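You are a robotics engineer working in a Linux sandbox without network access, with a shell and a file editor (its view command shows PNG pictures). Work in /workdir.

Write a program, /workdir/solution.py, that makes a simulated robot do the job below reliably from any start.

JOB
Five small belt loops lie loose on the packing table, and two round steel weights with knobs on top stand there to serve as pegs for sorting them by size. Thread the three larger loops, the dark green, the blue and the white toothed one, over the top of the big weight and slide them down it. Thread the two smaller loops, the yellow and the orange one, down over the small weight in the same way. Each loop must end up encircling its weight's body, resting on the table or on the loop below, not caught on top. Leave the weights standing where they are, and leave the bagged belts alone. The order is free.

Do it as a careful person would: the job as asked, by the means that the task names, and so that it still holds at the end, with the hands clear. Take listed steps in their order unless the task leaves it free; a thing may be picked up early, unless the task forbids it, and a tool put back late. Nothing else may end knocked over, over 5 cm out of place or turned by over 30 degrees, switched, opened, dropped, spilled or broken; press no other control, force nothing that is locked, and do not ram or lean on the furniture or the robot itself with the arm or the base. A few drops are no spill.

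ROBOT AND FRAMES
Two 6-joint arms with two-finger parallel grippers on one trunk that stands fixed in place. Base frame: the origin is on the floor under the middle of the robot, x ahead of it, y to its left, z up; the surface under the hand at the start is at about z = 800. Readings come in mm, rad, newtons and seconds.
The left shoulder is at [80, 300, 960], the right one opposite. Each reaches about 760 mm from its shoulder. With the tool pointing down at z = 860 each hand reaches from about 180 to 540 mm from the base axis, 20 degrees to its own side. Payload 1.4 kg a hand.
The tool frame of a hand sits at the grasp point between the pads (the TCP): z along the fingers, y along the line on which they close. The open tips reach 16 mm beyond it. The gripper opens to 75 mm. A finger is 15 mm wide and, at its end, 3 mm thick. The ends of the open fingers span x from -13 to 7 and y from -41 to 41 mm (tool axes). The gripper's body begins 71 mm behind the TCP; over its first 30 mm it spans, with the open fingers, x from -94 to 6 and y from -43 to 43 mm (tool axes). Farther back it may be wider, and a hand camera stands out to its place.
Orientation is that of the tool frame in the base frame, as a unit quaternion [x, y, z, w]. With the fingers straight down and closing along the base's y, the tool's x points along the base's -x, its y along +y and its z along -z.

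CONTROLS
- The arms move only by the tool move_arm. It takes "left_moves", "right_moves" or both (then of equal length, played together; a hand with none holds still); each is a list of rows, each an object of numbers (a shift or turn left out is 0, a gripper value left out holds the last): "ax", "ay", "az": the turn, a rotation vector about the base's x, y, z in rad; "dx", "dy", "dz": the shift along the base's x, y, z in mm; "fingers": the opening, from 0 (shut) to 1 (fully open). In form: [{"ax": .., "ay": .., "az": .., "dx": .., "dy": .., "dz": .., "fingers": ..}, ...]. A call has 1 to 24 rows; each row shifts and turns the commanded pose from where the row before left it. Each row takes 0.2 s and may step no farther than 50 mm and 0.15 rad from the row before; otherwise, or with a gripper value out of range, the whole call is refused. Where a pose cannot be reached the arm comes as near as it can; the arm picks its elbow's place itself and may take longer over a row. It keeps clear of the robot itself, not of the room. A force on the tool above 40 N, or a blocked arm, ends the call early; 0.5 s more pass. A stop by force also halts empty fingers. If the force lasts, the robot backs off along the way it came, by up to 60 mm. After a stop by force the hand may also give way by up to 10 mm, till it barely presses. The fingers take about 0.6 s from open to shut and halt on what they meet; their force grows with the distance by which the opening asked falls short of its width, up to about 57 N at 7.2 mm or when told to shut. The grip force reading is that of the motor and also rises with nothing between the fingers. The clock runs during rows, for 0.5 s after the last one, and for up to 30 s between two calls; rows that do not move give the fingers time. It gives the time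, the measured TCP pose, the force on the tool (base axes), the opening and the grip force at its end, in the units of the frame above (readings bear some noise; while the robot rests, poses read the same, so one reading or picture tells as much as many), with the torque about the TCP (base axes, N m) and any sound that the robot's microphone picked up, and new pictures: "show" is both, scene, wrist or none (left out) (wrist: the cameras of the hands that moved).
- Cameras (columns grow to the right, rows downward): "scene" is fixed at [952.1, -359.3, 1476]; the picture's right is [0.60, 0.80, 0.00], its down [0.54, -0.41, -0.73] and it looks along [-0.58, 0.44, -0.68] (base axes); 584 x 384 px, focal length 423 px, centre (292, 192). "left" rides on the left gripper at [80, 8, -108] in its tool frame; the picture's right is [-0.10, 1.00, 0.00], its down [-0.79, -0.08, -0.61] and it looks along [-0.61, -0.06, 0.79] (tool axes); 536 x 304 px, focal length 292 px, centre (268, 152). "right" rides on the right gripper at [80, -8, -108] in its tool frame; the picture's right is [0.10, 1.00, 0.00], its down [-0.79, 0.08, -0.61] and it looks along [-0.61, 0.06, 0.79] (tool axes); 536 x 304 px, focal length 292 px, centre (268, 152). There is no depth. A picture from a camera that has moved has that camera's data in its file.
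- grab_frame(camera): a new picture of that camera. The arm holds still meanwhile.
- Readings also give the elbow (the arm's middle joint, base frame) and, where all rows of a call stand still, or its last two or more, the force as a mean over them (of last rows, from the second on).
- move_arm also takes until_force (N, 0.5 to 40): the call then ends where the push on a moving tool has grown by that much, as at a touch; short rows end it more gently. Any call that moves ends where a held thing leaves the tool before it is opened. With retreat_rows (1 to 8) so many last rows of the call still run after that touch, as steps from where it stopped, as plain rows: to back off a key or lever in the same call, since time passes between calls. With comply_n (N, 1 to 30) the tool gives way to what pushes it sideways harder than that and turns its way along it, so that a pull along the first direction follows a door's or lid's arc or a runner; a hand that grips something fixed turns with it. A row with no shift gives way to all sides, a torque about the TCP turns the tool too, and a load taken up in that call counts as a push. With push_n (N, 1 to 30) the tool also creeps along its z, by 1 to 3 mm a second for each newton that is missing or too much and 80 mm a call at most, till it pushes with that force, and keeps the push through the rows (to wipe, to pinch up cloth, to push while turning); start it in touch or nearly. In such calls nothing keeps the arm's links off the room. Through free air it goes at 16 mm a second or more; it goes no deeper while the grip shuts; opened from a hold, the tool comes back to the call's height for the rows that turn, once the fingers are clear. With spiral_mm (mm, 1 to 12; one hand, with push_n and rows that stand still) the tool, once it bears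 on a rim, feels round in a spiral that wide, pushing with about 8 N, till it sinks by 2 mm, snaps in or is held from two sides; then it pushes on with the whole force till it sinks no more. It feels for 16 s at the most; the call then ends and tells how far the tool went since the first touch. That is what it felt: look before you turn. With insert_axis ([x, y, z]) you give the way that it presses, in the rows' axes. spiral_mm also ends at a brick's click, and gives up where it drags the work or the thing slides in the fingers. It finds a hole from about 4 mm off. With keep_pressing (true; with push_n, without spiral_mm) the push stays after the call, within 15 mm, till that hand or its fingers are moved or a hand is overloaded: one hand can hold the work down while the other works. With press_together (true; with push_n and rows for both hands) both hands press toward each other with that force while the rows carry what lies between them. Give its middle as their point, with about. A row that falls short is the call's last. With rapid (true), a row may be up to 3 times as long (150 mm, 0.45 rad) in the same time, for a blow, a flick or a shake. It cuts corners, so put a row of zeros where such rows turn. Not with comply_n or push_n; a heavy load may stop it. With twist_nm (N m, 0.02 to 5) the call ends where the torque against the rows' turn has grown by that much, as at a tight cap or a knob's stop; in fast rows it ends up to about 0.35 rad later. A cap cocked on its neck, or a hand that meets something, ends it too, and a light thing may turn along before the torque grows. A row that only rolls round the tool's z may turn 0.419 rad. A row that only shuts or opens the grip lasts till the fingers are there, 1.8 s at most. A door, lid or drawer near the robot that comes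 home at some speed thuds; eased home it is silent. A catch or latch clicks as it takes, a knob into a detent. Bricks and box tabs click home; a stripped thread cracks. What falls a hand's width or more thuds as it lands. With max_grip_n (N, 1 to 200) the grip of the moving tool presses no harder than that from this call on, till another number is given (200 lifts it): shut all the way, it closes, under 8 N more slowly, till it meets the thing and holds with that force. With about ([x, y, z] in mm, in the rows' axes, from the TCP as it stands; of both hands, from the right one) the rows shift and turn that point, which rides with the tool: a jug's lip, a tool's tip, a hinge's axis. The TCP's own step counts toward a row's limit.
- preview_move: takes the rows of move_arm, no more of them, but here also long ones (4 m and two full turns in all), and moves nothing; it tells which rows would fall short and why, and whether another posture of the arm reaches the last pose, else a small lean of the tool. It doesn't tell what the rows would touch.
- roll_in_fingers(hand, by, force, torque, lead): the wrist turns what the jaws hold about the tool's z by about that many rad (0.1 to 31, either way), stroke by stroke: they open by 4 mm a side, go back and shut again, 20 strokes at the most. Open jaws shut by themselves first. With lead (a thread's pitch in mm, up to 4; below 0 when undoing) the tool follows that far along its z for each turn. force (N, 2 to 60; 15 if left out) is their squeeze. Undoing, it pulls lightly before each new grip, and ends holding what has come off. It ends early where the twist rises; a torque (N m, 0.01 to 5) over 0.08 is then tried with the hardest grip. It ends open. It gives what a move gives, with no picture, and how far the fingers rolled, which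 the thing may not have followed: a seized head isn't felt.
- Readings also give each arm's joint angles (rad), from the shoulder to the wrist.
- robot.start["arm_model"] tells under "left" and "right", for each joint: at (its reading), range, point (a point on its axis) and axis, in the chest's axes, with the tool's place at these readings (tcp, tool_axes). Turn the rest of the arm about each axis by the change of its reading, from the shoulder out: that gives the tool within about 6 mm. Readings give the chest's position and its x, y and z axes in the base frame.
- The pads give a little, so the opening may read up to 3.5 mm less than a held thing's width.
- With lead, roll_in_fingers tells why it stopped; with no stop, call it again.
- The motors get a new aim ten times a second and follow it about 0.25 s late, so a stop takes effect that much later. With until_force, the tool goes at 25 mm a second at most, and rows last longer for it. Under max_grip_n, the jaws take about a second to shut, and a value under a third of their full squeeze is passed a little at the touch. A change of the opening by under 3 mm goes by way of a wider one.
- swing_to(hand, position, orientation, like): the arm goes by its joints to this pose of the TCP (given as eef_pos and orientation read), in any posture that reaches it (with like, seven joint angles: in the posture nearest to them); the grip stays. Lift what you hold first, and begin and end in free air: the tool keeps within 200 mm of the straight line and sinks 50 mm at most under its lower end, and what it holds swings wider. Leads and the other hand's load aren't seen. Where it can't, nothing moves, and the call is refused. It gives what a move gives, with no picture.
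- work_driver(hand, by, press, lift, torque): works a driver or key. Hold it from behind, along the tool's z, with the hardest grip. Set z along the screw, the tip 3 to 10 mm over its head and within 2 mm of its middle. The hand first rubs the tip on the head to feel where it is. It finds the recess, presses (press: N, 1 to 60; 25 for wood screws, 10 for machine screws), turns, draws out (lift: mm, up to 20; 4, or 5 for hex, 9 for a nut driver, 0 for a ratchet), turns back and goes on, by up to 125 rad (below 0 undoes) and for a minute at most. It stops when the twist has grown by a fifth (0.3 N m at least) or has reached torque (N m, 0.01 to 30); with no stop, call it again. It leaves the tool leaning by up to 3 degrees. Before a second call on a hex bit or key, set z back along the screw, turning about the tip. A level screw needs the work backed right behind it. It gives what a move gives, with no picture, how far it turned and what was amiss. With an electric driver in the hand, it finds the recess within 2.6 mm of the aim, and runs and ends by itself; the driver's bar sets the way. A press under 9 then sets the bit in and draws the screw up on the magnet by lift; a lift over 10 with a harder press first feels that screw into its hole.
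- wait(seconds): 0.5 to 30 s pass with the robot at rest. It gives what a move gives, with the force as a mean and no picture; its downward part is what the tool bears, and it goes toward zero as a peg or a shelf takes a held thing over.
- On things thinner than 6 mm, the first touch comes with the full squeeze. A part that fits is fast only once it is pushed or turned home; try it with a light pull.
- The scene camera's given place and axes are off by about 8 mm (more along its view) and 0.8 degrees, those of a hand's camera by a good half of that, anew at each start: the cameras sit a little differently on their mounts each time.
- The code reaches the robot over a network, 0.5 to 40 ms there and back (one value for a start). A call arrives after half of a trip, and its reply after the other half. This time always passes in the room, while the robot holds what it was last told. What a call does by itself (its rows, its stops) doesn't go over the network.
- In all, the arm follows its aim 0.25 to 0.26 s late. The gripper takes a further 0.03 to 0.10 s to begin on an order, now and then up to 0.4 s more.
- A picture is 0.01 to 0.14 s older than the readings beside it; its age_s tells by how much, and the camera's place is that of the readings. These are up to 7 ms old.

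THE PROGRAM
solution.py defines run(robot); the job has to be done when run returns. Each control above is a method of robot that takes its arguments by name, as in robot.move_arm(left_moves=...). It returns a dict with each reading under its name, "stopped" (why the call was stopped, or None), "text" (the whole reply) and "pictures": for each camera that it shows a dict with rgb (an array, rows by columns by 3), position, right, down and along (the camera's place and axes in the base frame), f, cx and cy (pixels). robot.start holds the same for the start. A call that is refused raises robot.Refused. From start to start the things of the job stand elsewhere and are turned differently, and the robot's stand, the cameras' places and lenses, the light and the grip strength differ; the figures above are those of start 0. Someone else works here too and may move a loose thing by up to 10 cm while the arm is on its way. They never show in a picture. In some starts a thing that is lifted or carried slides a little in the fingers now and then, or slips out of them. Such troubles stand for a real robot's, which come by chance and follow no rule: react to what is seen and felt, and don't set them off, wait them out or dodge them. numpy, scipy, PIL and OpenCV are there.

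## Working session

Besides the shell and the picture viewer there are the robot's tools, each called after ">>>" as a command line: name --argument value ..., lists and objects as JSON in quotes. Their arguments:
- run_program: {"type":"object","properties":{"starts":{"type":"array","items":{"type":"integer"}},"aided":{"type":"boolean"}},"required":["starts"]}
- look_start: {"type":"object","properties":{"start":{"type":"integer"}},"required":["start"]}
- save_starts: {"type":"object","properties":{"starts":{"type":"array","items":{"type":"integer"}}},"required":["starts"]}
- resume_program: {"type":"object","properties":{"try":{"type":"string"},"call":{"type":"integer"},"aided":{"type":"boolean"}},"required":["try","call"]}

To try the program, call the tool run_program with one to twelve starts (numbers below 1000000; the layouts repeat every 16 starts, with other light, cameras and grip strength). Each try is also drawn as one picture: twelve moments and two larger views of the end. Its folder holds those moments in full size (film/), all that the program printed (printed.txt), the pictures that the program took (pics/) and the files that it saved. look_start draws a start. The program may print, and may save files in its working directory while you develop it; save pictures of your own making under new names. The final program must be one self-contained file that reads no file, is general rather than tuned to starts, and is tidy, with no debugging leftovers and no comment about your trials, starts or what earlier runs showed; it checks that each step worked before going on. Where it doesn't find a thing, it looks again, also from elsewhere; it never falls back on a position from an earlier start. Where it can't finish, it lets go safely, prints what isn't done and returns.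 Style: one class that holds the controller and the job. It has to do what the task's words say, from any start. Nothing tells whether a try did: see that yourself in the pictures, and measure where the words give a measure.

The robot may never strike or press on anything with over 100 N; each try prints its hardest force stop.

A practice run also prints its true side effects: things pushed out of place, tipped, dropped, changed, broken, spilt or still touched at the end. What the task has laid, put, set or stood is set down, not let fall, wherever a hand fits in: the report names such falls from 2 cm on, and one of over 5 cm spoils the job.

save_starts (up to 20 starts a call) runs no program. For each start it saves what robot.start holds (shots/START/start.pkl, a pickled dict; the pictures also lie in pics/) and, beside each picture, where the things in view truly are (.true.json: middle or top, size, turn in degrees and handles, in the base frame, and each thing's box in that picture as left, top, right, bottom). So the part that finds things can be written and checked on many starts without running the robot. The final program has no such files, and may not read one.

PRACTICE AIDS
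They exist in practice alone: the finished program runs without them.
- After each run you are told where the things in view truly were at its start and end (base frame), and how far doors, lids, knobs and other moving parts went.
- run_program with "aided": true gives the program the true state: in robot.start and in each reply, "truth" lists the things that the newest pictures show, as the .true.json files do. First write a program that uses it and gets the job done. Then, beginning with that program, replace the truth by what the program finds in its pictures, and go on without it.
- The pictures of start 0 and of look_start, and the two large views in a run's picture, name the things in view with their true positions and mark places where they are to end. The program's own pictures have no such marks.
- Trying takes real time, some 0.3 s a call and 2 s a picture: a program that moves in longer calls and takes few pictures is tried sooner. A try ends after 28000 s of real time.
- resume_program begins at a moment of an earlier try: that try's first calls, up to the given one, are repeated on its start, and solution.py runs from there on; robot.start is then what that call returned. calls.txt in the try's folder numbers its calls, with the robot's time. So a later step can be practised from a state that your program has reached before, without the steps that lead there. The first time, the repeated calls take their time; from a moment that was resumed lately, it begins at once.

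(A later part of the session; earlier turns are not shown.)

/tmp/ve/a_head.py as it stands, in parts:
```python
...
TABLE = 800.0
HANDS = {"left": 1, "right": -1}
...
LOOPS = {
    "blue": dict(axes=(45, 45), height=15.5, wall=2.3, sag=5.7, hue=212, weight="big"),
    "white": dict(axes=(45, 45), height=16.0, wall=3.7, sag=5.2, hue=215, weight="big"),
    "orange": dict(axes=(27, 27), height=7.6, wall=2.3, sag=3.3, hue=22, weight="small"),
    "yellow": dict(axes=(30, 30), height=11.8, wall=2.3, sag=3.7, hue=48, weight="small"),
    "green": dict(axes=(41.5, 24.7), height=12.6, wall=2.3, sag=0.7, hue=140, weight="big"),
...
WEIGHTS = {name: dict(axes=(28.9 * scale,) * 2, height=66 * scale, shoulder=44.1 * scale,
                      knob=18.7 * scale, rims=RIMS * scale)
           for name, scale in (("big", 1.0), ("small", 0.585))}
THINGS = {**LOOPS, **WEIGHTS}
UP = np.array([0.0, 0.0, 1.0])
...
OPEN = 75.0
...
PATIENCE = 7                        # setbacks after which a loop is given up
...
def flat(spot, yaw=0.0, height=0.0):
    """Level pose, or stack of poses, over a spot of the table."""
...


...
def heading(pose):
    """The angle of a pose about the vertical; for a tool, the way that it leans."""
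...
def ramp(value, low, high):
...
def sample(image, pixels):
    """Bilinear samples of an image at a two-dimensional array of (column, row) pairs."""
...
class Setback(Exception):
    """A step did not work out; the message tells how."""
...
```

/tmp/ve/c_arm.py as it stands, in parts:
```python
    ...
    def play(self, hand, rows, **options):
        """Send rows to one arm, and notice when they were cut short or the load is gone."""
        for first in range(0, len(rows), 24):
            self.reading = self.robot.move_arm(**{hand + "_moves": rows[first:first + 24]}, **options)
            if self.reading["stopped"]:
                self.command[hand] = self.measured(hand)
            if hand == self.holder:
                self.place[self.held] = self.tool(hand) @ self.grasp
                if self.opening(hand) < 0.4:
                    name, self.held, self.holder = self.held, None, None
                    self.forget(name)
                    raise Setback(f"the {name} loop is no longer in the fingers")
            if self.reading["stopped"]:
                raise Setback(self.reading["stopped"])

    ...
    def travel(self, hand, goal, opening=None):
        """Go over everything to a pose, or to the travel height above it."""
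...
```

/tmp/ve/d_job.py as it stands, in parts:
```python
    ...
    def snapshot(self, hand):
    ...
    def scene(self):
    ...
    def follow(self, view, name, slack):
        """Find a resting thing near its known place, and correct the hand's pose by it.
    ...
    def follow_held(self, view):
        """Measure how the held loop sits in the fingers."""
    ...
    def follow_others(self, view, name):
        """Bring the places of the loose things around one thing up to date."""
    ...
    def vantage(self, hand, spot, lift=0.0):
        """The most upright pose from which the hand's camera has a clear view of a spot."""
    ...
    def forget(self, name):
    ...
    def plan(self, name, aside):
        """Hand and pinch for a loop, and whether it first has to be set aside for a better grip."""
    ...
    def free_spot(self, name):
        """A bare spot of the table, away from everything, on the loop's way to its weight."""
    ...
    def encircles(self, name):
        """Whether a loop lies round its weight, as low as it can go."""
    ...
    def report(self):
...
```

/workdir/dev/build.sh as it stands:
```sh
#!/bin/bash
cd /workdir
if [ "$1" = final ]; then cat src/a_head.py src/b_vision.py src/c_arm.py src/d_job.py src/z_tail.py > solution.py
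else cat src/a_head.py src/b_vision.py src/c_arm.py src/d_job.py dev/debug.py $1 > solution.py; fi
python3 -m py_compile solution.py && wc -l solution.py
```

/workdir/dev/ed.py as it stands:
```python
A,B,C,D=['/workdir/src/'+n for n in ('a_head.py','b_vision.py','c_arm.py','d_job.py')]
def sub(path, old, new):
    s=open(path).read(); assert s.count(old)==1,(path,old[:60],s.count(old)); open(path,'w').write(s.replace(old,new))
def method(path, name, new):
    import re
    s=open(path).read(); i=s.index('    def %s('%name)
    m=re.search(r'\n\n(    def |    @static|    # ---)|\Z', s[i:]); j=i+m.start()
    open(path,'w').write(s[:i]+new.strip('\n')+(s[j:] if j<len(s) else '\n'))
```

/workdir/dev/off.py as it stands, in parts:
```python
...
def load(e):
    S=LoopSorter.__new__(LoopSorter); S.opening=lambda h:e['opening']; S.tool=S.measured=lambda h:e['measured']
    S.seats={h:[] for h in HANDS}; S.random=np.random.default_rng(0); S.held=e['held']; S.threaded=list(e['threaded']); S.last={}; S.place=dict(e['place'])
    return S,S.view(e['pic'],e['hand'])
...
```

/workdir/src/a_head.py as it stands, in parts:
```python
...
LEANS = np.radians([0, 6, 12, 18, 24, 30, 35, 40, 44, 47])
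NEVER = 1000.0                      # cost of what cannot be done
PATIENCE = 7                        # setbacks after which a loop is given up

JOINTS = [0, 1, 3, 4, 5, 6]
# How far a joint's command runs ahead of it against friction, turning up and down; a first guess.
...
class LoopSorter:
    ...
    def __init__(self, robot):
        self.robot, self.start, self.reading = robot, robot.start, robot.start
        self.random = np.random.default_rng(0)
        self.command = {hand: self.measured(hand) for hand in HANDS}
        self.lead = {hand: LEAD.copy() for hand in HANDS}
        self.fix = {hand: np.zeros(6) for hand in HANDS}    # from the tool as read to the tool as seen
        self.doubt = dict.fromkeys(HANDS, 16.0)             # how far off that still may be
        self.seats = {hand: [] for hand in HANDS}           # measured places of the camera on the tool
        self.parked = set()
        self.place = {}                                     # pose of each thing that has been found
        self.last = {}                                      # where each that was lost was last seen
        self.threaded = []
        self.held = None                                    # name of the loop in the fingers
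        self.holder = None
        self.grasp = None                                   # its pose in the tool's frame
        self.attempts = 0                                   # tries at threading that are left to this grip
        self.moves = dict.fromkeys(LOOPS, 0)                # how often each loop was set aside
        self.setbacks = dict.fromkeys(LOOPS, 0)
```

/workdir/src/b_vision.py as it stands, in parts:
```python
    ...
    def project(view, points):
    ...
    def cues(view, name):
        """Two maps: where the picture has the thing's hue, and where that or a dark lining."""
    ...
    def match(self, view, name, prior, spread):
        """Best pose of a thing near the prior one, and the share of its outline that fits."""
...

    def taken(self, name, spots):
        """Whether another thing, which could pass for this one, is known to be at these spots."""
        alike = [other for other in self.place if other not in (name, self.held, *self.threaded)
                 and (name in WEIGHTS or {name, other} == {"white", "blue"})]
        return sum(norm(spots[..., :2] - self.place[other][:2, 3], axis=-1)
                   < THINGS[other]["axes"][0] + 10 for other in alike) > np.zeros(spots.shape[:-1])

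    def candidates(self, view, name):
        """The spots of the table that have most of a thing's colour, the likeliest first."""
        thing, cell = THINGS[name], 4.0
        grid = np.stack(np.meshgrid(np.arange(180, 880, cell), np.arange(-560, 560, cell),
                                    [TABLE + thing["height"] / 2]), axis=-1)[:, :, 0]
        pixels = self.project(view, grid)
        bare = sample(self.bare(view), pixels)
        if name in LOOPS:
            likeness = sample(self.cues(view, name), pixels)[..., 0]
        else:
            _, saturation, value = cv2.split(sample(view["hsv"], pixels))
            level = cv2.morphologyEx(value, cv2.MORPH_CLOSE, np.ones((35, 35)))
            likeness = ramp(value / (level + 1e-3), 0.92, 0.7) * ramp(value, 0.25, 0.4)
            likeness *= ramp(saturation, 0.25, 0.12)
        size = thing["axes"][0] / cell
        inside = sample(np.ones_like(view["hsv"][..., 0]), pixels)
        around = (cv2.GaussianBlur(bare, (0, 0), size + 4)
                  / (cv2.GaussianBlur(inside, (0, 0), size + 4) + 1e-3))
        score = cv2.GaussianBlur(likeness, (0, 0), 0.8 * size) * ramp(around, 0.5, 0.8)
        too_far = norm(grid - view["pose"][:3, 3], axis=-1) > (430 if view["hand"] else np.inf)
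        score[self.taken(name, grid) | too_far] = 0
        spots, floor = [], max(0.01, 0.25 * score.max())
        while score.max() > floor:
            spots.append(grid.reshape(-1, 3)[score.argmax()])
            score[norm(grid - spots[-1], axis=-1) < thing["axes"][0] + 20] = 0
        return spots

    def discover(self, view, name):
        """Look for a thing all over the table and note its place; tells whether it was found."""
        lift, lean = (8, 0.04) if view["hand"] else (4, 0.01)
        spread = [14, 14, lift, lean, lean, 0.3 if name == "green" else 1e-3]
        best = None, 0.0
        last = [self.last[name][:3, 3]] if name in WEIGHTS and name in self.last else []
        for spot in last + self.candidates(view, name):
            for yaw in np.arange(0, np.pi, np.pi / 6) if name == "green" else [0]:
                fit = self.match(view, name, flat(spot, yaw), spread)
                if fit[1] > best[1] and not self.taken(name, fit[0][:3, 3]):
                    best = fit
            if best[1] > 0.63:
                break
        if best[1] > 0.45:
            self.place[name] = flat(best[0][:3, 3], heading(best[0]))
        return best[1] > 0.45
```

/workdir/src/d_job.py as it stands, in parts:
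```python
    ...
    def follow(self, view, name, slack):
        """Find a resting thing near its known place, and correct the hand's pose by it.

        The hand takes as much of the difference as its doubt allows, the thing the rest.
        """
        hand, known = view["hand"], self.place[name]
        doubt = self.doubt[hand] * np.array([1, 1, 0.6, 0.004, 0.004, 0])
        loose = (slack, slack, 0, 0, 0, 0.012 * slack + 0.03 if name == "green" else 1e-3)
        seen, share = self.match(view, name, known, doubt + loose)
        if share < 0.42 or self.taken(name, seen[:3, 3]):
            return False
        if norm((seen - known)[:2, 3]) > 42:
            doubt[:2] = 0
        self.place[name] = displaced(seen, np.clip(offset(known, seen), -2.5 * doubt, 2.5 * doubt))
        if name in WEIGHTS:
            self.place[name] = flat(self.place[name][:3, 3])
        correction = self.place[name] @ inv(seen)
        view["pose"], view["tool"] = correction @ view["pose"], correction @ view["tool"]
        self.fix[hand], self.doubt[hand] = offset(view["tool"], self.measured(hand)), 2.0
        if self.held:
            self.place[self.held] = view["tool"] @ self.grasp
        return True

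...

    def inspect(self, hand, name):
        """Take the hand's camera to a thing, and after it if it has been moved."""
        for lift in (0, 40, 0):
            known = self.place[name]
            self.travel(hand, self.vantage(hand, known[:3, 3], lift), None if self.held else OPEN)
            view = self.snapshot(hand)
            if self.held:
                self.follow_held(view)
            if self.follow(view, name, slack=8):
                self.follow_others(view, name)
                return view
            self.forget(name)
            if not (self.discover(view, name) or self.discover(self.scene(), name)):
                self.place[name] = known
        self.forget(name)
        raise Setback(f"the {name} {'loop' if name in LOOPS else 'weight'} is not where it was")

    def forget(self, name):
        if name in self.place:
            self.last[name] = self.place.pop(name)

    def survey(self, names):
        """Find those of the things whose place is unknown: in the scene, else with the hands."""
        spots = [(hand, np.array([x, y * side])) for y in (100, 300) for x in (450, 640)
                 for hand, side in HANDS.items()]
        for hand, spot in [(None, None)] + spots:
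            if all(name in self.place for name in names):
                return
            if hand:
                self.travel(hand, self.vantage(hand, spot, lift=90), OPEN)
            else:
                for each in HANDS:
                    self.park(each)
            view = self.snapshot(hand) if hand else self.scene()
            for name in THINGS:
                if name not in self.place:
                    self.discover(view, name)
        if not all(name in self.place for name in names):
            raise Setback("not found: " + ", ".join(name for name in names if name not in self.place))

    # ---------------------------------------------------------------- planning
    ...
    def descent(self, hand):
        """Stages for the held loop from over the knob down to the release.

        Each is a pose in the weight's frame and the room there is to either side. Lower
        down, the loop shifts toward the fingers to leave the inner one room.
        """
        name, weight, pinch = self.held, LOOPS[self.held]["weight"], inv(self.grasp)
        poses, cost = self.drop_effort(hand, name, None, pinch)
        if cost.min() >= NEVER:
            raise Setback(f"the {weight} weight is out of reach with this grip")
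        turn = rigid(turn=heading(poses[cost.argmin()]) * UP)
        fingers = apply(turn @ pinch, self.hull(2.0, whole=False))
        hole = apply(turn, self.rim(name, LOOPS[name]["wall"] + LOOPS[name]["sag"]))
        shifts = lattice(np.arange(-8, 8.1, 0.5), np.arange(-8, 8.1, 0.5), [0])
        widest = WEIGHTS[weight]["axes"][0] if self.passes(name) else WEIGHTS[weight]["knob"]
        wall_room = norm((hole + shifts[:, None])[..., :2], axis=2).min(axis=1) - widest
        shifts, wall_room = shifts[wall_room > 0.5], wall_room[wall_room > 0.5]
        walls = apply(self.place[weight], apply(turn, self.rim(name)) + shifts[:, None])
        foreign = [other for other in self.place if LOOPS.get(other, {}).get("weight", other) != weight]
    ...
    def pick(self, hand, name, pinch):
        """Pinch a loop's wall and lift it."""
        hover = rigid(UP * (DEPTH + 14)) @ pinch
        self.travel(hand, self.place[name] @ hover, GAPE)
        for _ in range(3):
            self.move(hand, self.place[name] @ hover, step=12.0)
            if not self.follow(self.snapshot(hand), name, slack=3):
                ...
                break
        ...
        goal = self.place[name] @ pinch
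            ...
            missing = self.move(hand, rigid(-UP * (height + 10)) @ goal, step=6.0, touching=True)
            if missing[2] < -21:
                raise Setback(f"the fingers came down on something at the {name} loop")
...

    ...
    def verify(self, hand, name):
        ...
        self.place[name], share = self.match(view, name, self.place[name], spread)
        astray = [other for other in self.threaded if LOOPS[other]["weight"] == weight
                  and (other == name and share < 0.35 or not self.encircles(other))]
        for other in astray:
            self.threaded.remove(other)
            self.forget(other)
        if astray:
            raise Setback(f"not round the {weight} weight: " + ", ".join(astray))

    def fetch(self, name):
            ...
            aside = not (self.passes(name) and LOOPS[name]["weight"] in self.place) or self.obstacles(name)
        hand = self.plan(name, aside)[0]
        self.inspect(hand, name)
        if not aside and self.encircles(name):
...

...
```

```bash
cd /workdir && for r in 004_start0 005_start0 006_start0 007_start0 008_start8 011_start8; do echo "=== $r"; grep -n -i -E "spread|squeeze|green" runs/$r/printed.txt | cut -c1-230 | head -24; done; python3 - <<'E'
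import json,glob
for s in (0,1,5,8):
    T=json.load(open(glob.glob('/workdir/shots/%d/pics/*scene*.true.json'%s)[0]))
    T=T['things'] if isinstance(T,dict) and 'things' in T else T
    print(s,[t for t in T if t['name']=='green belt' or (t['name']=='check weight' and s==0)])
E
```

```text
=== 004_start0
=== 005_start0
2:    {'name': 'green belt', 'centre': [611.0, -147.0, 806.0], 'size': [83.0, 49.0, 13.0], 'yaw': 49.0, 'tilt': 0, 'foot_top_z': [800.0, 813.0]}
4:    {'name': 'green belt', 'centre': [611.0, -147.0, 806.0], 'size': [83.0, 49.0, 13.0], 'yaw': 49.0, 'tilt': 0, 'foot_top_z': [800.0, 813.0]}
7:squeeze right t 8.1 aim [ 610.  -150.3  851.1] err [1.  1.6 4.8] rot [ 0.2 -0.2  0.1] F [-4.2, 0.0, -0.7] op 45.1 0.1 
8:    {'name': 'green belt', 'centre': [611.0, -147.0, 806.0], 'size': [83.0, 49.0, 13.0], 'yaw': 49.0, 'tilt': 0, 'foot_top_z': [800.0, 813.0]}
9:squeeze right t 9.9 aim [ 610.  -150.3  851.1] err [1.3 2.1 3.9] rot [ 0.2 -0.3  0.2] F [2.1, -0.4, 1.3] op 34.1 0.0 
10:    {'name': 'green belt', 'centre': [611.0, -147.0, 806.0], 'size': [83.0, 49.0, 13.0], 'yaw': 49.0, 'tilt': 0, 'foot_top_z': [800.0, 813.0]}
11:squeeze right t 11.6 aim [ 610.  -150.3  851.1] err [0.8 2.  4.6] rot [0.1 0.  0.2] F [-0.9, -0.7, -0.6] op 23.0 0.0 
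12:    {'name': 'green belt', 'centre': [611.0, -147.0, 806.0], 'size': [83.0, 49.0, 13.0], 'yaw': 49.0, 'tilt': 0, 'foot_top_z': [800.0, 813.0]}
13:squeeze right t 13.3 aim [ 610.  -150.3  851.1] err [0.4 1.8 2.2] rot [0.1 0.  0.2] F [0.4, -0.2, 0.9] op 11.0 0.1 
14:    {'name': 'green belt', 'centre': [611.0, -147.0, 806.0], 'size': [83.0, 49.0, 13.0], 'yaw': 49.0, 'tilt': 0, 'foot_top_z': [800.0, 813.0]}
15:squeeze right t 15.2 aim [ 610.  -150.3  851.1] err [0.4 1.9 2.1] rot [0.1 0.  0.2] F [0.7, 0.0, 1.1] op 74.9 0.1 
16:    {'name': 'green belt', 'centre': [611.0, -147.0, 806.0], 'size': [83.0, 49.0, 13.0], 'yaw': 49.0, 'tilt': 0, 'foot_top_z': [800.0, 813.0]}
18:    {'name': 'green belt', 'centre': [611.0, -147.0, 806.0], 'size': [83.0, 49.0, 13.0], 'yaw': 49.0, 'tilt': 0, 'foot_top_z': [800.0, 813.0]}
20:    {'name': 'green belt', 'centre': [611.0, -147.0, 806.0], 'size': [83.0, 49.0, 13.0], 'yaw': 49.0, 'tilt': 0, 'foot_top_z': [800.0, 813.0]}
22:    {'name': 'green belt', 'centre': [611.0, -147.0, 806.0], 'size': [83.0, 49.0, 13.0], 'yaw': 49.0, 'tilt': 0, 'foot_top_z': [800.0, 813.0]}
24:    {'name': 'green belt', 'centre': [611.0, -147.0, 806.0], 'size': [83.0, 49.0, 13.0], 'yaw': 49.0, 'tilt': 0, 'foot_top_z': [800.0, 813.0]}
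26:    {'name': 'green belt', 'centre': [611.0, -147.0, 806.0], 'size': [83.0, 49.0, 13.0], 'yaw': 49.0, 'tilt': 0, 'foot_top_z': [800.0, 813.0]}
=== 006_start0
2:    {'name': 'green belt', 'centre': [611.0, -147.0, 806.0], 'size': [83.0, 49.0, 13.0], 'yaw': 49.0, 'tilt': 0, 'foot_top_z': [800.0, 813.0]}
4:    {'name': 'green belt', 'centre': [611.0, -147.0, 806.0], 'size': [83.0, 49.0, 13.0], 'yaw': 49.0, 'tilt': 0, 'foot_top_z': [800.0, 813.0]}
6:squeeze right t 7.8 aim [ 611. -147.  812.] err [ 2.  -2.1  7.7] rot [ 0.  -0.6 -0.7] F [-0.2, -0.2, 2.6] op 45.1 0.5 
7:    {'name': 'green belt', 'centre': [612.0, -148.0, 806.0], 'size': [83.0, 49.0, 13.0], 'yaw': 49.0, 'tilt': 0, 'foot_top_z': [800.0, 813.0]}
8:squeeze right t 10.2 aim [ 611. -147.  812.] err [ 1.6 -2.   7. ] rot [-0.  -0.5 -0.7] F [0.0, 0.4, 1.5] op 33.6 0.5 
9:    {'name': 'green belt', 'centre': [612.0, -147.0, 806.0], 'size': [83.0, 49.0, 13.0], 'yaw': 49.0, 'tilt': 0, 'foot_top_z': [800.0, 813.0]}
10:squeeze right t 11.9 aim [ 611. -147.  812.] err [ 1.6 -2.   7. ] rot [ 0.  -0.6 -0.7] F [-0.6, -0.3, 1.0] op 23.0 8.3 
11:    {'name': 'green belt', 'centre': [612.0, -147.0, 807.0], 'size': [83.0, 49.0, 13.0], 'yaw': 49.0, 'tilt': 1, 'foot_top_z': [800.0, 813.0]}
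12:squeeze right t 13.5 aim [ 611. -147.  812.] err [ 1.7 -2.   7. ] rot [ 0.  -0.6 -0.7] F [-2.9, -0.6, 1.4] op 21.4 55.4 
13:    {'name': 'green belt', 'centre': [612.0, -147.0, 807.0], 'size': [83.0, 49.0, 13.0], 'yaw': 49.0, 'tilt': 1, 'foot_top_z': [800.0, 813.0]}
14:squeeze right t 15.2 aim [ 611. -147.  812.] err [ 1.2 -2.2  5.9] rot [ 0.  -0.5 -0.5] F [-3.6, -0.5, 0.8] op 74.6 0.0 
15:    {'name': 'green belt', 'centre': [612.0, -147.0, 806.0], 'size': [83.0, 49.0, 13.0], 'yaw': 49.0, 'tilt': 0, 'foot_top_z': [800.0, 813.0]}
17:    {'name': 'green belt', 'centre': [612.0, -147.0, 806.0], 'size': [83.0, 49.0, 13.0], 'yaw': 49.0, 'tilt': 0, 'foot_top_z': [800.0, 813.0]}
19:    {'name': 'green belt', 'centre': [612.0, -147.0, 806.0], 'size': [83.0, 49.0, 13.0], 'yaw': 49.0, 'tilt': 0, 'foot_top_z': [800.0, 813.0]}
21:    {'name': 'green belt', 'centre': [612.0, -147.0, 806.0], 'size': [83.0, 49.0, 13.0], 'yaw': 49.0, 'tilt': 0, 'foot_top_z': [800.0, 813.0]}
23:    {'name': 'green belt', 'centre': [615.0, -141.0, 807.0], 'size': [83.0, 49.0, 13.0], 'yaw': 33.0, 'tilt': 1, 'foot_top_z': [800.0, 814.0]}
25:    {'name': 'green belt', 'centre': [591.0, -145.0, 861.0], 'size': [83.0, 49.0, 13.0], 'yaw': 33.0, 'tilt': 2, 'foot_top_z': [852.0, 869.0]}
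=== 007_start0
2:    {'name': 'green belt', 'centre': [611.0, -147.0, 806.0], 'size': [83.0, 49.0, 13.0], 'yaw': 49.0, 'tilt': 0, 'foot_top_z': [800.0, 813.0]}
4:    {'name': 'green belt', 'centre': [611.0, -147.0, 806.0], 'size': [83.0, 49.0, 13.0], 'yaw': 49.0, 'tilt': 0, 'foot_top_z': [800.0, 813.0]}
7:spread right t 13.7 aim [ 604.4 -154.5  810. ] err [1.6 1.1 7.5] rot [-0.1 -0.9 -0.1] F [-0.8, 0.5, 1.7] op 28.3 0.1 
8:    {'name': 'green belt', 'centre': [610.0, -146.0, 811.0], 'size': [83.0, 49.0, 13.0], 'yaw': 49.0, 'tilt': 11, 'foot_top_z': [798.0, 823.0]}
9:spread right t 20.0 aim [ 604.4 -154.5  810. ] err [2.  1.4 7.8] rot [ 0.  -0.9 -0.2] F [1.7, 0.5, 1.5] op 28.8 0.1 
10:    {'name': 'green belt', 'centre': [610.0, -146.0, 811.0], 'size': [83.0, 49.0, 13.0], 'yaw': 50.0, 'tilt': 10, 'foot_top_z': [798.0, 823.0]}
11:spread right t 26.4 aim [ 604.4 -154.5  810. ] err [2.6 1.7 8. ] rot [ 0.1 -1.2 -0.2] F [2.9, 0.7, 2.6] op 29.3 0.1 
12:    {'name': 'green belt', 'centre': [610.0, -146.0, 810.0], 'size': [83.0, 49.0, 13.0], 'yaw': 50.0, 'tilt': 10, 'foot_top_z': [798.0, 822.0]}
13:spread right t 32.7 aim [ 604.4 -154.5  810. ] err [3.1 1.5 8.2] rot [ 0.4 -1.2 -0.1] F [1.0, 0.2, 2.8] op 29.5 0.1 
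14:    {'name': 'green belt', 'centre': [611.0, -146.0, 810.0], 'size': [83.0, 49.0, 13.0], 'yaw': 50.0, 'tilt': 9, 'foot_top_z': [798.0, 822.0]}
15:spread right t 39.0 aim [ 604.4 -154.5  810. ] err [3.3 1.5 8.1] rot [ 0.3 -1.4 -0.1] F [-0.5, 0.1, 2.3] op 30.0 0.1 
16:    {'name': 'green belt', 'centre': [611.0, -146.0, 810.0], 'size': [83.0, 49.0, 13.0], 'yaw': 51.0, 'tilt': 9, 'foot_top_z': [798.0, 822.0]}
17:spread right t 45.3 aim [ 604.4 -154.5  810. ] err [3.8 1.2 8.4] rot [ 0.4 -1.3 -0.1] F [-0.9, 1.3, 1.0] op 30.5 0.0 
18:    {'name': 'green belt', 'centre': [611.0, -146.0, 810.0], 'size': [83.0, 49.0, 13.0], 'yaw': 51.0, 'tilt': 8, 'foot_top_z': [799.0, 821.0]}
19:spread right t 51.7 aim [ 604.4 -154.5  810. ] err [4.1 1.7 8.6] rot [ 0.4 -1.3 -0.1] F [-2.4, 0.1, 1.5] op 30.7 0.0 
20:    {'name': 'green belt', 'centre': [611.0, -146.0, 810.0], 'size': [83.0, 49.0, 13.0], 'yaw': 51.0, 'tilt': 8, 'foot_top_z': [799.0, 821.0]}
22:    {'name': 'green belt', 'centre': [592.0, -150.0, 849.0], 'size': [83.0, 49.0, 13.0], 'yaw': 51.0, 'tilt': 6, 'foot_top_z': [840.0, 858.0]}
24:    {'name': 'green belt', 'centre': [474.0, -317.0, 870.0], 'size': [83.0, 49.0, 13.0], 'yaw': 3.0, 'tilt': 6, 'foot_top_z': [860.0, 879.0]}
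26:    {'name': 'green belt', 'centre': [474.0, -318.0, 809.0], 'size': [83.0, 49.0, 13.0], 'yaw': 3.0, 'tilt': 6, 'foot_top_z': [799.0, 820.0]}
29:    {'name': 'green belt', 'centre': [474.0, -319.0, 806.0], 'size': [83.0, 49.0, 13.0], 'yaw': 3.0, 'tilt': 0, 'foot_top_z': [800.0, 813.0]}
34:spread right t 73.9 aim [ 472.9 -318.   808.8] err [ 2.3 -1.9  7.6] rot [-0.1 -0.8 -0.4] F [-4.3, -0.3, 2.6] op 25.9 0.0 
35:    {'name': 'green belt', 'centre': [475.0, -319.0, 809.0], 'size': [83.0, 49.0, 13.0], 'yaw': 4.0, 'tilt': 6, 'foot_top_z': [799.0, 819.0]}
36:spread right t 80.2 aim [ 472.9 -318.   808.8] err [ 2.1 -1.7  7.7] rot [-0.3 -0.7 -0.1] F [-2.1, 0.1, 3.0] op 26.4 0.1 
37:    {'name': 'green belt', 'centre': [475.0, -320.0, 809.0], 'size': [83.0, 49.0, 13.0], 'yaw': 4.0, 'tilt': 6, 'foot_top_z': [799.0, 819.0]}
=== 008_start8
2:    {'name': 'green belt', 'centre': [541.0, -226.0, 806.0], 'size': [83.0, 49.0, 13.0], 'yaw': 143.0, 'tilt': 0, 'foot_top_z': [800.0, 813.0]}
9:    {'name': 'green belt', 'centre': [541.0, -226.0, 806.0], 'size': [83.0, 49.0, 13.0], 'yaw': 143.0, 'tilt': 0, 'foot_top_z': [800.0, 813.0]}
15:       green ([543.0, -227.0, 808.0], 139.0, 4, [799.0, 817.0], [83.0, 49.0, 13.0]) W ([466.0, -48.0, 833.0], 0)
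18:       green ([466.0, -51.0, 883.0], -154.0, 3, [874.0, 892.0], [83.0, 49.0, 13.0]) W ([466.0, -48.0, 833.0], 0)
20:       green ([467.0, -48.0, 884.0], -153.0, 2, [875.0, 892.0], [83.0, 49.0, 13.0]) W ([466.0, -48.0, 833.0], 0)
22:       green ([466.0, -47.0, 884.0], -153.0, 2, [875.0, 892.0], [83.0, 49.0, 13.0]) W ([466.0, -48.0, 833.0], 0)
25:       green ([466.0, -47.0, 877.0], -153.0, 2, [869.0, 885.0], [83.0, 49.0, 13.0]) W ([466.0, -48.0, 833.0], 0)
27:       green ([466.0, -47.0, 870.0], -153.0, 2, [862.0, 878.0], [83.0, 49.0, 13.0]) W ([466.0, -48.0, 833.0], 0)
29:       green ([466.0, -47.0, 870.0], -153.0, 2, [862.0, 878.0], [83.0, 49.0, 13.0]) W ([466.0, -48.0, 833.0], 0)
31:       green ([466.0, -47.0, 870.0], -153.0, 2, [862.0, 877.0], [83.0, 49.0, 13.0]) W ([466.0, -48.0, 833.0], 0)
33:       green ([466.0, -47.0, 870.0], -153.0, 2, [863.0, 877.0], [83.0, 49.0, 13.0]) W ([466.0, -48.0, 833.0], 0)
35:       green ([467.0, -46.0, 870.0], -153.0, 2, [862.0, 877.0], [83.0, 49.0, 13.0]) W ([466.0, -48.0, 833.0], 0)
37:       green ([468.0, -46.0, 870.0], -153.0, 2, [862.0, 878.0], [83.0, 49.0, 13.0]) W ([466.0, -48.0, 833.0], 0)
=== 011_start8
2:    {'name': 'green belt', 'centre': [541.0, -226.0, 806.0], 'size': [83.0, 49.0, 13.0], 'yaw': 143.0, 'tilt': 0, 'foot_top_z': [800.0, 813.0]}
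3:long axis squeeze
5:    {'name': 'green belt', 'centre': [541.0, -226.0, 806.0], 'size': [83.0, 49.0, 13.0], 'yaw': 143.0, 'tilt': 0, 'foot_top_z': [800.0, 813.0]}
10:       green ([541.0, -226.0, 806.0], 143.0, 0, [800.0, 813.0], [83.0, 49.0, 13.0]) W ([466.0, -48.0, 833.0], 0)
12:       green ([541.0, -226.0, 806.0], 143.0, 0, [800.0, 813.0], [83.0, 49.0, 13.0]) W ([466.0, -48.0, 833.0], 0)
14:       green ([538.0, -228.0, 806.0], 141.0, 0, [800.0, 813.0], [83.0, 49.0, 13.0]) W ([466.0, -48.0, 833.0], 0)
16:       green ([535.0, -228.0, 806.0], 142.0, 0, [800.0, 813.0], [83.0, 49.0, 13.0]) W ([466.0, -48.0, 833.0], 0)
18:       green ([534.0, -230.0, 806.0], 142.0, 0, [800.0, 813.0], [83.0, 49.0, 13.0]) W ([466.0, -48.0, 833.0], 0)
21:    {'name': 'green belt', 'centre': [534.0, -230.0, 806.0], 'size': [83.0, 49.0, 13.0], 'yaw': 142.0, 'tilt': 0, 'foot_top_z': [800.0, 813.0]}
24:    {'name': 'green belt', 'centre': [534.0, -230.0, 806.0], 'size': [83.0, 49.0, 13.0], 'yaw': 142.0, 'tilt': 0, 'foot_top_z': [800.0, 813.0]}
30:       green ([531.0, -233.0, 806.0], 140.0, 0, [800.0, 813.0], [83.0, 49.0, 13.0]) W ([466.0, -48.0, 833.0], 0)
33:       green ([538.0, -226.0, 806.0], 147.0, 0, [800.0, 813.0], [83.0, 49.0, 13.0]) W ([466.0, -48.0, 833.0], 0)
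35:       green ([538.0, -226.0, 806.0], 147.0, 0, [800.0, 813.0], [83.0, 49.0, 13.0]) W ([466.0, -48.0, 833.0], 0)
38:       green ([538.0, -226.0, 806.0], 147.0, 0, [800.0, 813.0], [83.0, 49.0, 13.0]) W ([466.0, -48.0, 833.0], 0)
40:       green ([538.0, -226.0, 806.0], 147.0, 0, [800.0, 813.0], [83.0, 49.0, 13.0]) W ([466.0, -48.0, 833.0], 0)
42:       green ([538.0, -226.0, 806.0], 147.0, 0, [800.0, 813.0], [83.0, 49.0, 13.0]) W ([466.0, -48.0, 833.0], 0)
44:       green ([538.0, -226.0, 806.0], 147.0, 0, [800.0, 813.0], [83.0, 49.0, 13.0]) W ([466.0, -48.0, 833.0], 0)
46:       green ([538.0, -226.0, 806.0], 147.0, 0, [800.0, 813.0], [83.0, 49.0, 13.0]) W ([466.0, -48.0, 833.0], 0)
50:       green ([538.0, -226.0, 806.0], 147.0, 0, [800.0, 813.0], [83.0, 49.0, 13.0]) W ([466.0, -48.0, 833.0], 0)
52:       green ([538.0, -226.0, 806.0], 147.0, 0, [800.0, 813.0], [83.0, 49.0, 13.0]) W ([466.0, -48.0, 833.0], 0)
54:       green ([538.0, -226.0, 806.0], 147.0, 0, [800.0, 813.0], [83.0, 49.0, 13.0]) W ([466.0, -48.0, 833.0], 0)
56:       green ([538.0, -226.0, 806.0], 147.0, 0, [800.0, 813.0], [83.0, 49.0, 13.0]) W ([466.0, -48.0, 833.0], 0)
58:       green ([538.0, -226.0, 806.0], 147.0, 0, [800.0, 813.0], [83.0, 49.0, 13.0]) W ([466.0, -48.0, 833.0], 0)
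60:       green ([551.0, -262.0, 806.0], 158.0, 0, [800.0, 813.0], [83.0, 49.0, 13.0]) W ([538.0, -205.0, 833.0], 0)
0 [{'name': 'check weight', 'centre': [592.0, 124.0, 819.0], 'size': [34.0, 33.0, 39.0], 'yaw': -86.0, 'tilt': 0, 'foot_top_z': [800.0, 839.0], 'box': [370, 220, 388, 242]}, {'name': 'check weight', 'centre': [528.0, 51.0, 833.0], 'size': [59.0, 57.0, 66.0], 'yaw': 10.0, 'tilt': 0, 'foot_top_z': [800.0, 866.0], 'box': [317, 206, 346, 244]}, {'name': 'green belt', 'centre': [611.0, -147.0, 806.0], 'size': [83.0, 49.0, 13.0], 'yaw': 49.0, 'tilt': 0, 'foot_top_z': [800.0, 813.0], 'box': [254, 297, 301, 325]}]
1 [{'name': 'green belt', 'centre': [699.0, -123.0, 806.0], 'size': [83.0, 49.0, 13.0], 'yaw': 17.0, 'tilt': 0, 'foot_top_z': [800.0, 813.0], 'box': [274, 301, 310, 339]}]
5 [{'name': 'green belt', 'centre': [630.0, -181.0, 806.0], 'size': [83.0, 49.0, 13.0], 'yaw': -83.0, 'tilt': 0, 'foot_top_z': [800.0, 813.0], 'box': [174, 309, 224, 343]}]
8 [{'name': 'green belt', 'centre': [541.0, -226.0, 806.0], 'size': [83.0, 49.0, 13.0], 'yaw': 143.0, 'tilt': 0, 'foot_top_z': [800.0, 813.0], 'box': [279, 289, 301, 325]}]
```

View /workdir/start0/pics/000_scene.png

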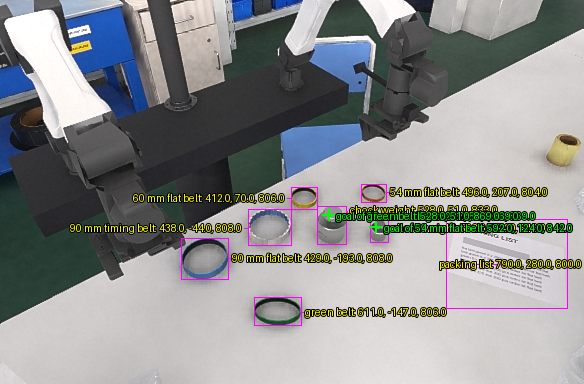

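View /workdir/runs/024_start16/film.png

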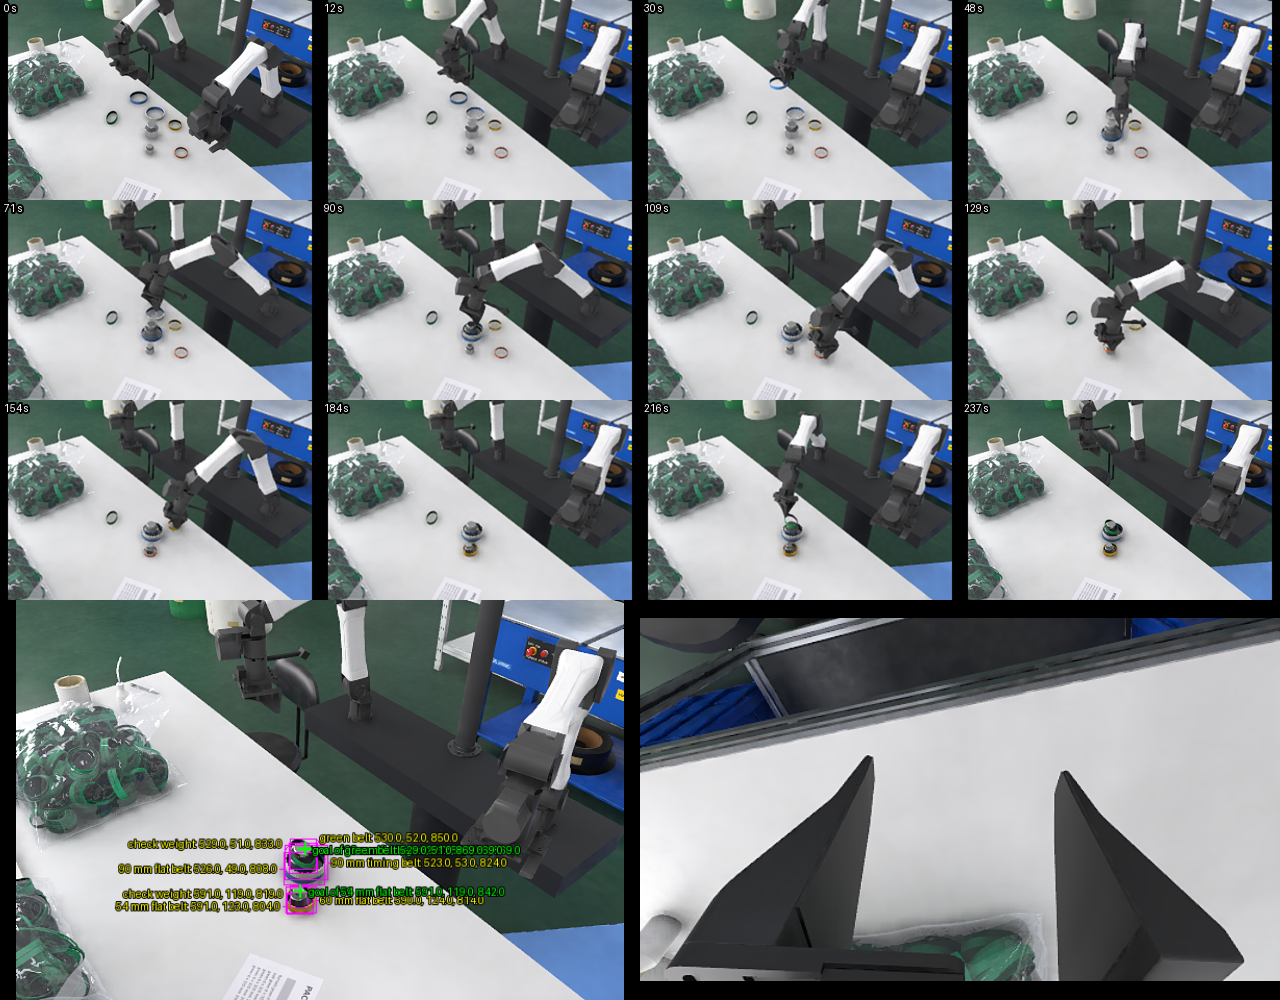

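```bash
cd /workdir && cat > /tmp/e.py <<'E'
exec(open('/workdir/dev/ed.py').read())
sub(A,'''        self.last = {}                                      # where each that was lost was last seen
''','''        self.stand = {}                                     # where each weight was last seen from close by
        self.refuted = []                                   # things, and places where a close look missed them
''')
sub(A,'''NEVER = 1000.0 ''','''REACH = 740.0                       # distance from a shoulder up to which things are looked for
NEVER = 1000.0 ''')
method(B,'taken','''
    def taken(self, name, spots):
        """Whether these spots were ruled out, or hold another thing that could pass for this one."""
        alike = [(other, place) for other, place in self.place.items() if other not in (name, self.held)
                 and (name in WEIGHTS and other not in self.threaded or {name, other} == {"white", "blue"})]
        alike += [(other, place) for other, place in self.refuted if other == name]
        return sum((norm(spots[..., :2] - place[:2, 3], axis=-1) < THINGS[other]["axes"][0] + 10)
                   & (spots[..., 2] < place[2, 3] + 9) for other, place in alike) > np.zeros(spots.shape[:-1])
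''')
method(B,'candidates','''
    def candidates(self, view, name):
        """The spots of the table that have most of a thing's colour, the likeliest first."""
        thing, cell = THINGS[name], 4.0
        grid = np.stack(np.meshgrid(np.arange(180, 880, cell), np.arange(-560, 560, cell),
                                    [TABLE]), axis=-1)[:, :, 0]
        pixels = self.project(view, grid + UP * thing["height"] / 2)
        bare = sample(self.bare(view), pixels)
        if name in LOOPS:
            likeness = sample(self.cues(view, name), pixels)[..., 0]
        else:
            _, saturation, value = cv2.split(sample(view["hsv"], pixels))
            level = cv2.morphologyEx(value, cv2.MORPH_CLOSE, np.ones((35, 35)))
            likeness = ramp(value / (level + 1e-3), 0.92, 0.7) * ramp(value, 0.25, 0.4)
            likeness *= ramp(saturation, 0.25, 0.12)
        size = thing["axes"][0] / cell
        inside = sample(np.ones_like(view["hsv"][..., 0]), pixels)
        around = (cv2.GaussianBlur(bare, (0, 0), size + 4)
                  / (cv2.GaussianBlur(inside, (0, 0), size + 4) + 1e-3))
        score = cv2.GaussianBlur(likeness, (0, 0), 0.8 * size) * ramp(around, 0.5, 0.8)
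        score[self.taken(name, grid) | (np.hypot(grid[..., 0] - 80, np.abs(grid[..., 1]) - 300) > REACH)] = 0
        if view["hand"]:
            score[norm(grid - view["pose"][:3, 3], axis=-1) > 430] = 0
        if name in self.stand:
            score[norm(grid - self.stand[name], axis=-1) > 130] = 0
        spots, floor = [], max(0.01, 0.25 * score.max())
        while score.max() > floor:
            spots.append(grid.reshape(-1, 3)[score.argmax()])
            score[norm(grid - spots[-1], axis=-1) < thing["axes"][0] + 20] = 0
        return spots
''')
method(B,'discover','''
    def discover(self, view, name):
        """Look for a thing all over the table and note its place; tells whether it was found."""
        lift, lean = (8, 0.04) if view["hand"] else (4, 0.01)
        spread = [14, 14, lift, lean, lean, 0.3 if name == "green" else 1e-3]
        spots = ([self.stand[name]] if name in self.stand else []) + self.candidates(view, name)
        yaws = np.arange(0, np.pi, np.pi / 6) if name == "green" else [0]
        best, share = None, 0.45
        for spot in spots:
            for yaw in yaws:
                pose, fit = self.match(view, name, flat(spot, yaw), spread)
                pose = flat(pose[:3, 3], heading(pose))
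                if fit > share and not self.taken(name, pose[:3, 3]):
                    best, share = pose, fit
            if share > 0.63:
                break
        if best is not None:
            self.place[name] = best
        return best is not None
''')
sub(C,'''                    name, self.held, self.holder = self.held, None, None
                    self.forget(name)
''','''                    name, self.held, self.holder = self.held, None, None
                    del self.place[name]
''')
method(D,'inspect','''
    def inspect(self, hand, name):
        """Take the hand's camera to a thing, and after it if it has been moved."""
        for lift in (0, 40, 0):
            self.travel(hand, self.vantage(hand, self.place[name][:3, 3], lift), None if self.held else OPEN)
            view = self.snapshot(hand)
            if self.held:
                self.follow_held(view)
            if self.follow(view, name, slack=8):
                self.follow_others(view, name)
                return view
            if not self.discover(view, name):
                self.discover(self.scene(), name)
        self.refuted.append((name, self.place.pop(name)))
        raise Setback(f"the {name} {'loop' if name in LOOPS else 'weight'} is not where it was")
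''')
sub(D,'''    def forget(self, name):
        if name in self.place:
            self.last[name] = self.place.pop(name)

''','')
sub(D,'''            self.place[name] = flat(self.place[name][:3, 3])
''','''            self.place[name] = flat(self.place[name][:3, 3])
            self.stand[name] = self.place[name][:3, 3]
''')
sub(D,'''        if not all(name in self.place for name in names):
            raise''','''        if not all(name in self.place for name in names):
            self.refuted.clear()
            raise''')
sub(D,'''        if cost.min() >= NEVER:
            raise Setback(f"the {weight}''','''        if cost.min() >= NEVER:
            self.attempts = 0
            raise Setback(f"the {weight}''')
sub(D,'if missing[2] < -21:','if missing[2] < -19:')
sub(D,'''            self.forget(other)
''','''            del self.place[other]
''')
sub(D,'''                  and (other == name and share < 0.35 or not self.encircles(other))]''','''                  and (other == name and unseen or not self.encircles(other))]''')
sub(D,'''        astray = [other''','''        unseen = share < 0.35 or self.taken(name, self.place[name][:3, 3])
        astray = [other''')
sub(D,'''        hand = self.plan(name, aside)[0]
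''','''        side = 2 * self.place[name][1, 3] + self.place.get(LOOPS[name]["weight"], self.place[name])[1, 3]
        hand = "left" if side > 0 else "right"
''')
method(D,'run','''
    def attempt(self, step, argument):
        """Take a step, and tell whether it went without a setback."""
        try:
            step(argument)
        except (Setback, self.robot.Refused) as setback:
            print(f"Setback: {setback}.")
            return False
        return True

    def run(self):
        for hand, picture in self.start["pictures"].items():
            if hand in HANDS:
                self.view(picture, hand)
        for _ in range(STEPS):
            waiting = [name for name in LOOPS if name not in self.threaded and self.setbacks[name] < PATIENCE]
            if not (self.held or waiting):
                break
            name = self.held or waiting[0]
            self.setbacks[name] += not self.attempt(self.advance, name)
        if self.held:
            self.attempt(self.set_aside, self.free_spot(self.held))
        for hand in 2 * list(HANDS):
            self.attempt(self.park, hand)
        self.report()
''')
sub(A,'''PATIENCE = 7                        # setbacks after which a loop is given up
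''','''PATIENCE = 7                        # setbacks after which a loop is given up
STEPS = 70                          # steps after which the job is given up
''')
sub('/workdir/dev/off.py','S.last={};','S.stand={}; S.refuted=[];')
E
python3 /tmp/e.py && dev/build.sh && cat > dev/t_re.py <<'E'
# re-discover each thing in later scene views of runs
exec(open('dev/off.py').read())
for d in sorted(glob.glob('runs/%s_*'%sys.argv[1])):
    V=[e for e in pickle.load(open(d+'/views.pkl','rb')) if not e['hand']]
    for e in V[1:][-int(sys.argv[2]):]:
        out=[]
        for k in THINGS:
            if k in e['threaded'] or k==e['held'] or k not in e['truth']: continue
            S,v=load(e); S.place.pop(k,None); T=np.array(e['truth'][k]['centre']); sh=[]; m=S.match
            if k in WEIGHTS: S.stand[k]=np.r_[T[:2]+(5,5),800]
            def mm(*a): q=m(*a); sh.append(round(q[1],2)); return q
            S.match=mm; ok=S.discover(v,k)
            if not ok or norm(S.place[k][:2,3]-T[:2])>30: out.append('%s %s %s %s'%(k,sh[:8],ok and S.place[k][:2,3],T))
        print(d[5:],e['n'],len(e['threaded']),*out)
E
python3 dev/t_re.py 024 3
```

```text
1087 solution.py
024_start16 41 5
024_start19 4 0 white [0.66] [ 379.  -192.9] [408. -72. 808.]
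024_start19 45 5 big [0.43, 0.42, 0.53, 0.48, 0.48, 0.51, 0.47] [588.5 -88.1] [544. -75. 833.]
024_start20 31 4
024_start20 41 5
024_start22 13 1
024_start22 14 1
024_start22 46 5
024_start23 50 2
024_start23 53 2
024_start23 63 3
024_start24 41 5 big [0.5, 0.56, 0.46, 0.51, 0.5, 0.49, 0.39, 0.49] [426.7 -77.6] [466. -48. 833.] small [0.67] [418.4 204.9] [448. 197. 819.]
024_start26 86 3 big [0.74, 0.48, 0.54, 0.5, 0.72, 0.47, 0.73] False [581. -89. 833.]
024_start26 87 3 big [0.74, 0.5, 0.54, 0.49, 0.73, 0.48, 0.72] False [581. -89. 833.]
024_start26 88 3 big [0.74, 0.49, 0.52, 0.51, 0.72, 0.48, 0.74] False [581. -89. 833.]
024_start27 33 4
024_start27 42 5
024_start28 38 4
024_start28 39 4
024_start28 48 5
024_start29 41 5
024_start30 18 2
024_start30 42 5 big [0.51, 0.45, 0.53, 0.5, 0.47, 0.46, 0.52, 0.48] [611.8 -27.9] [597.   6. 833.]
024_start31 19 2
024_start31 35 4
024_start31 47 5
```

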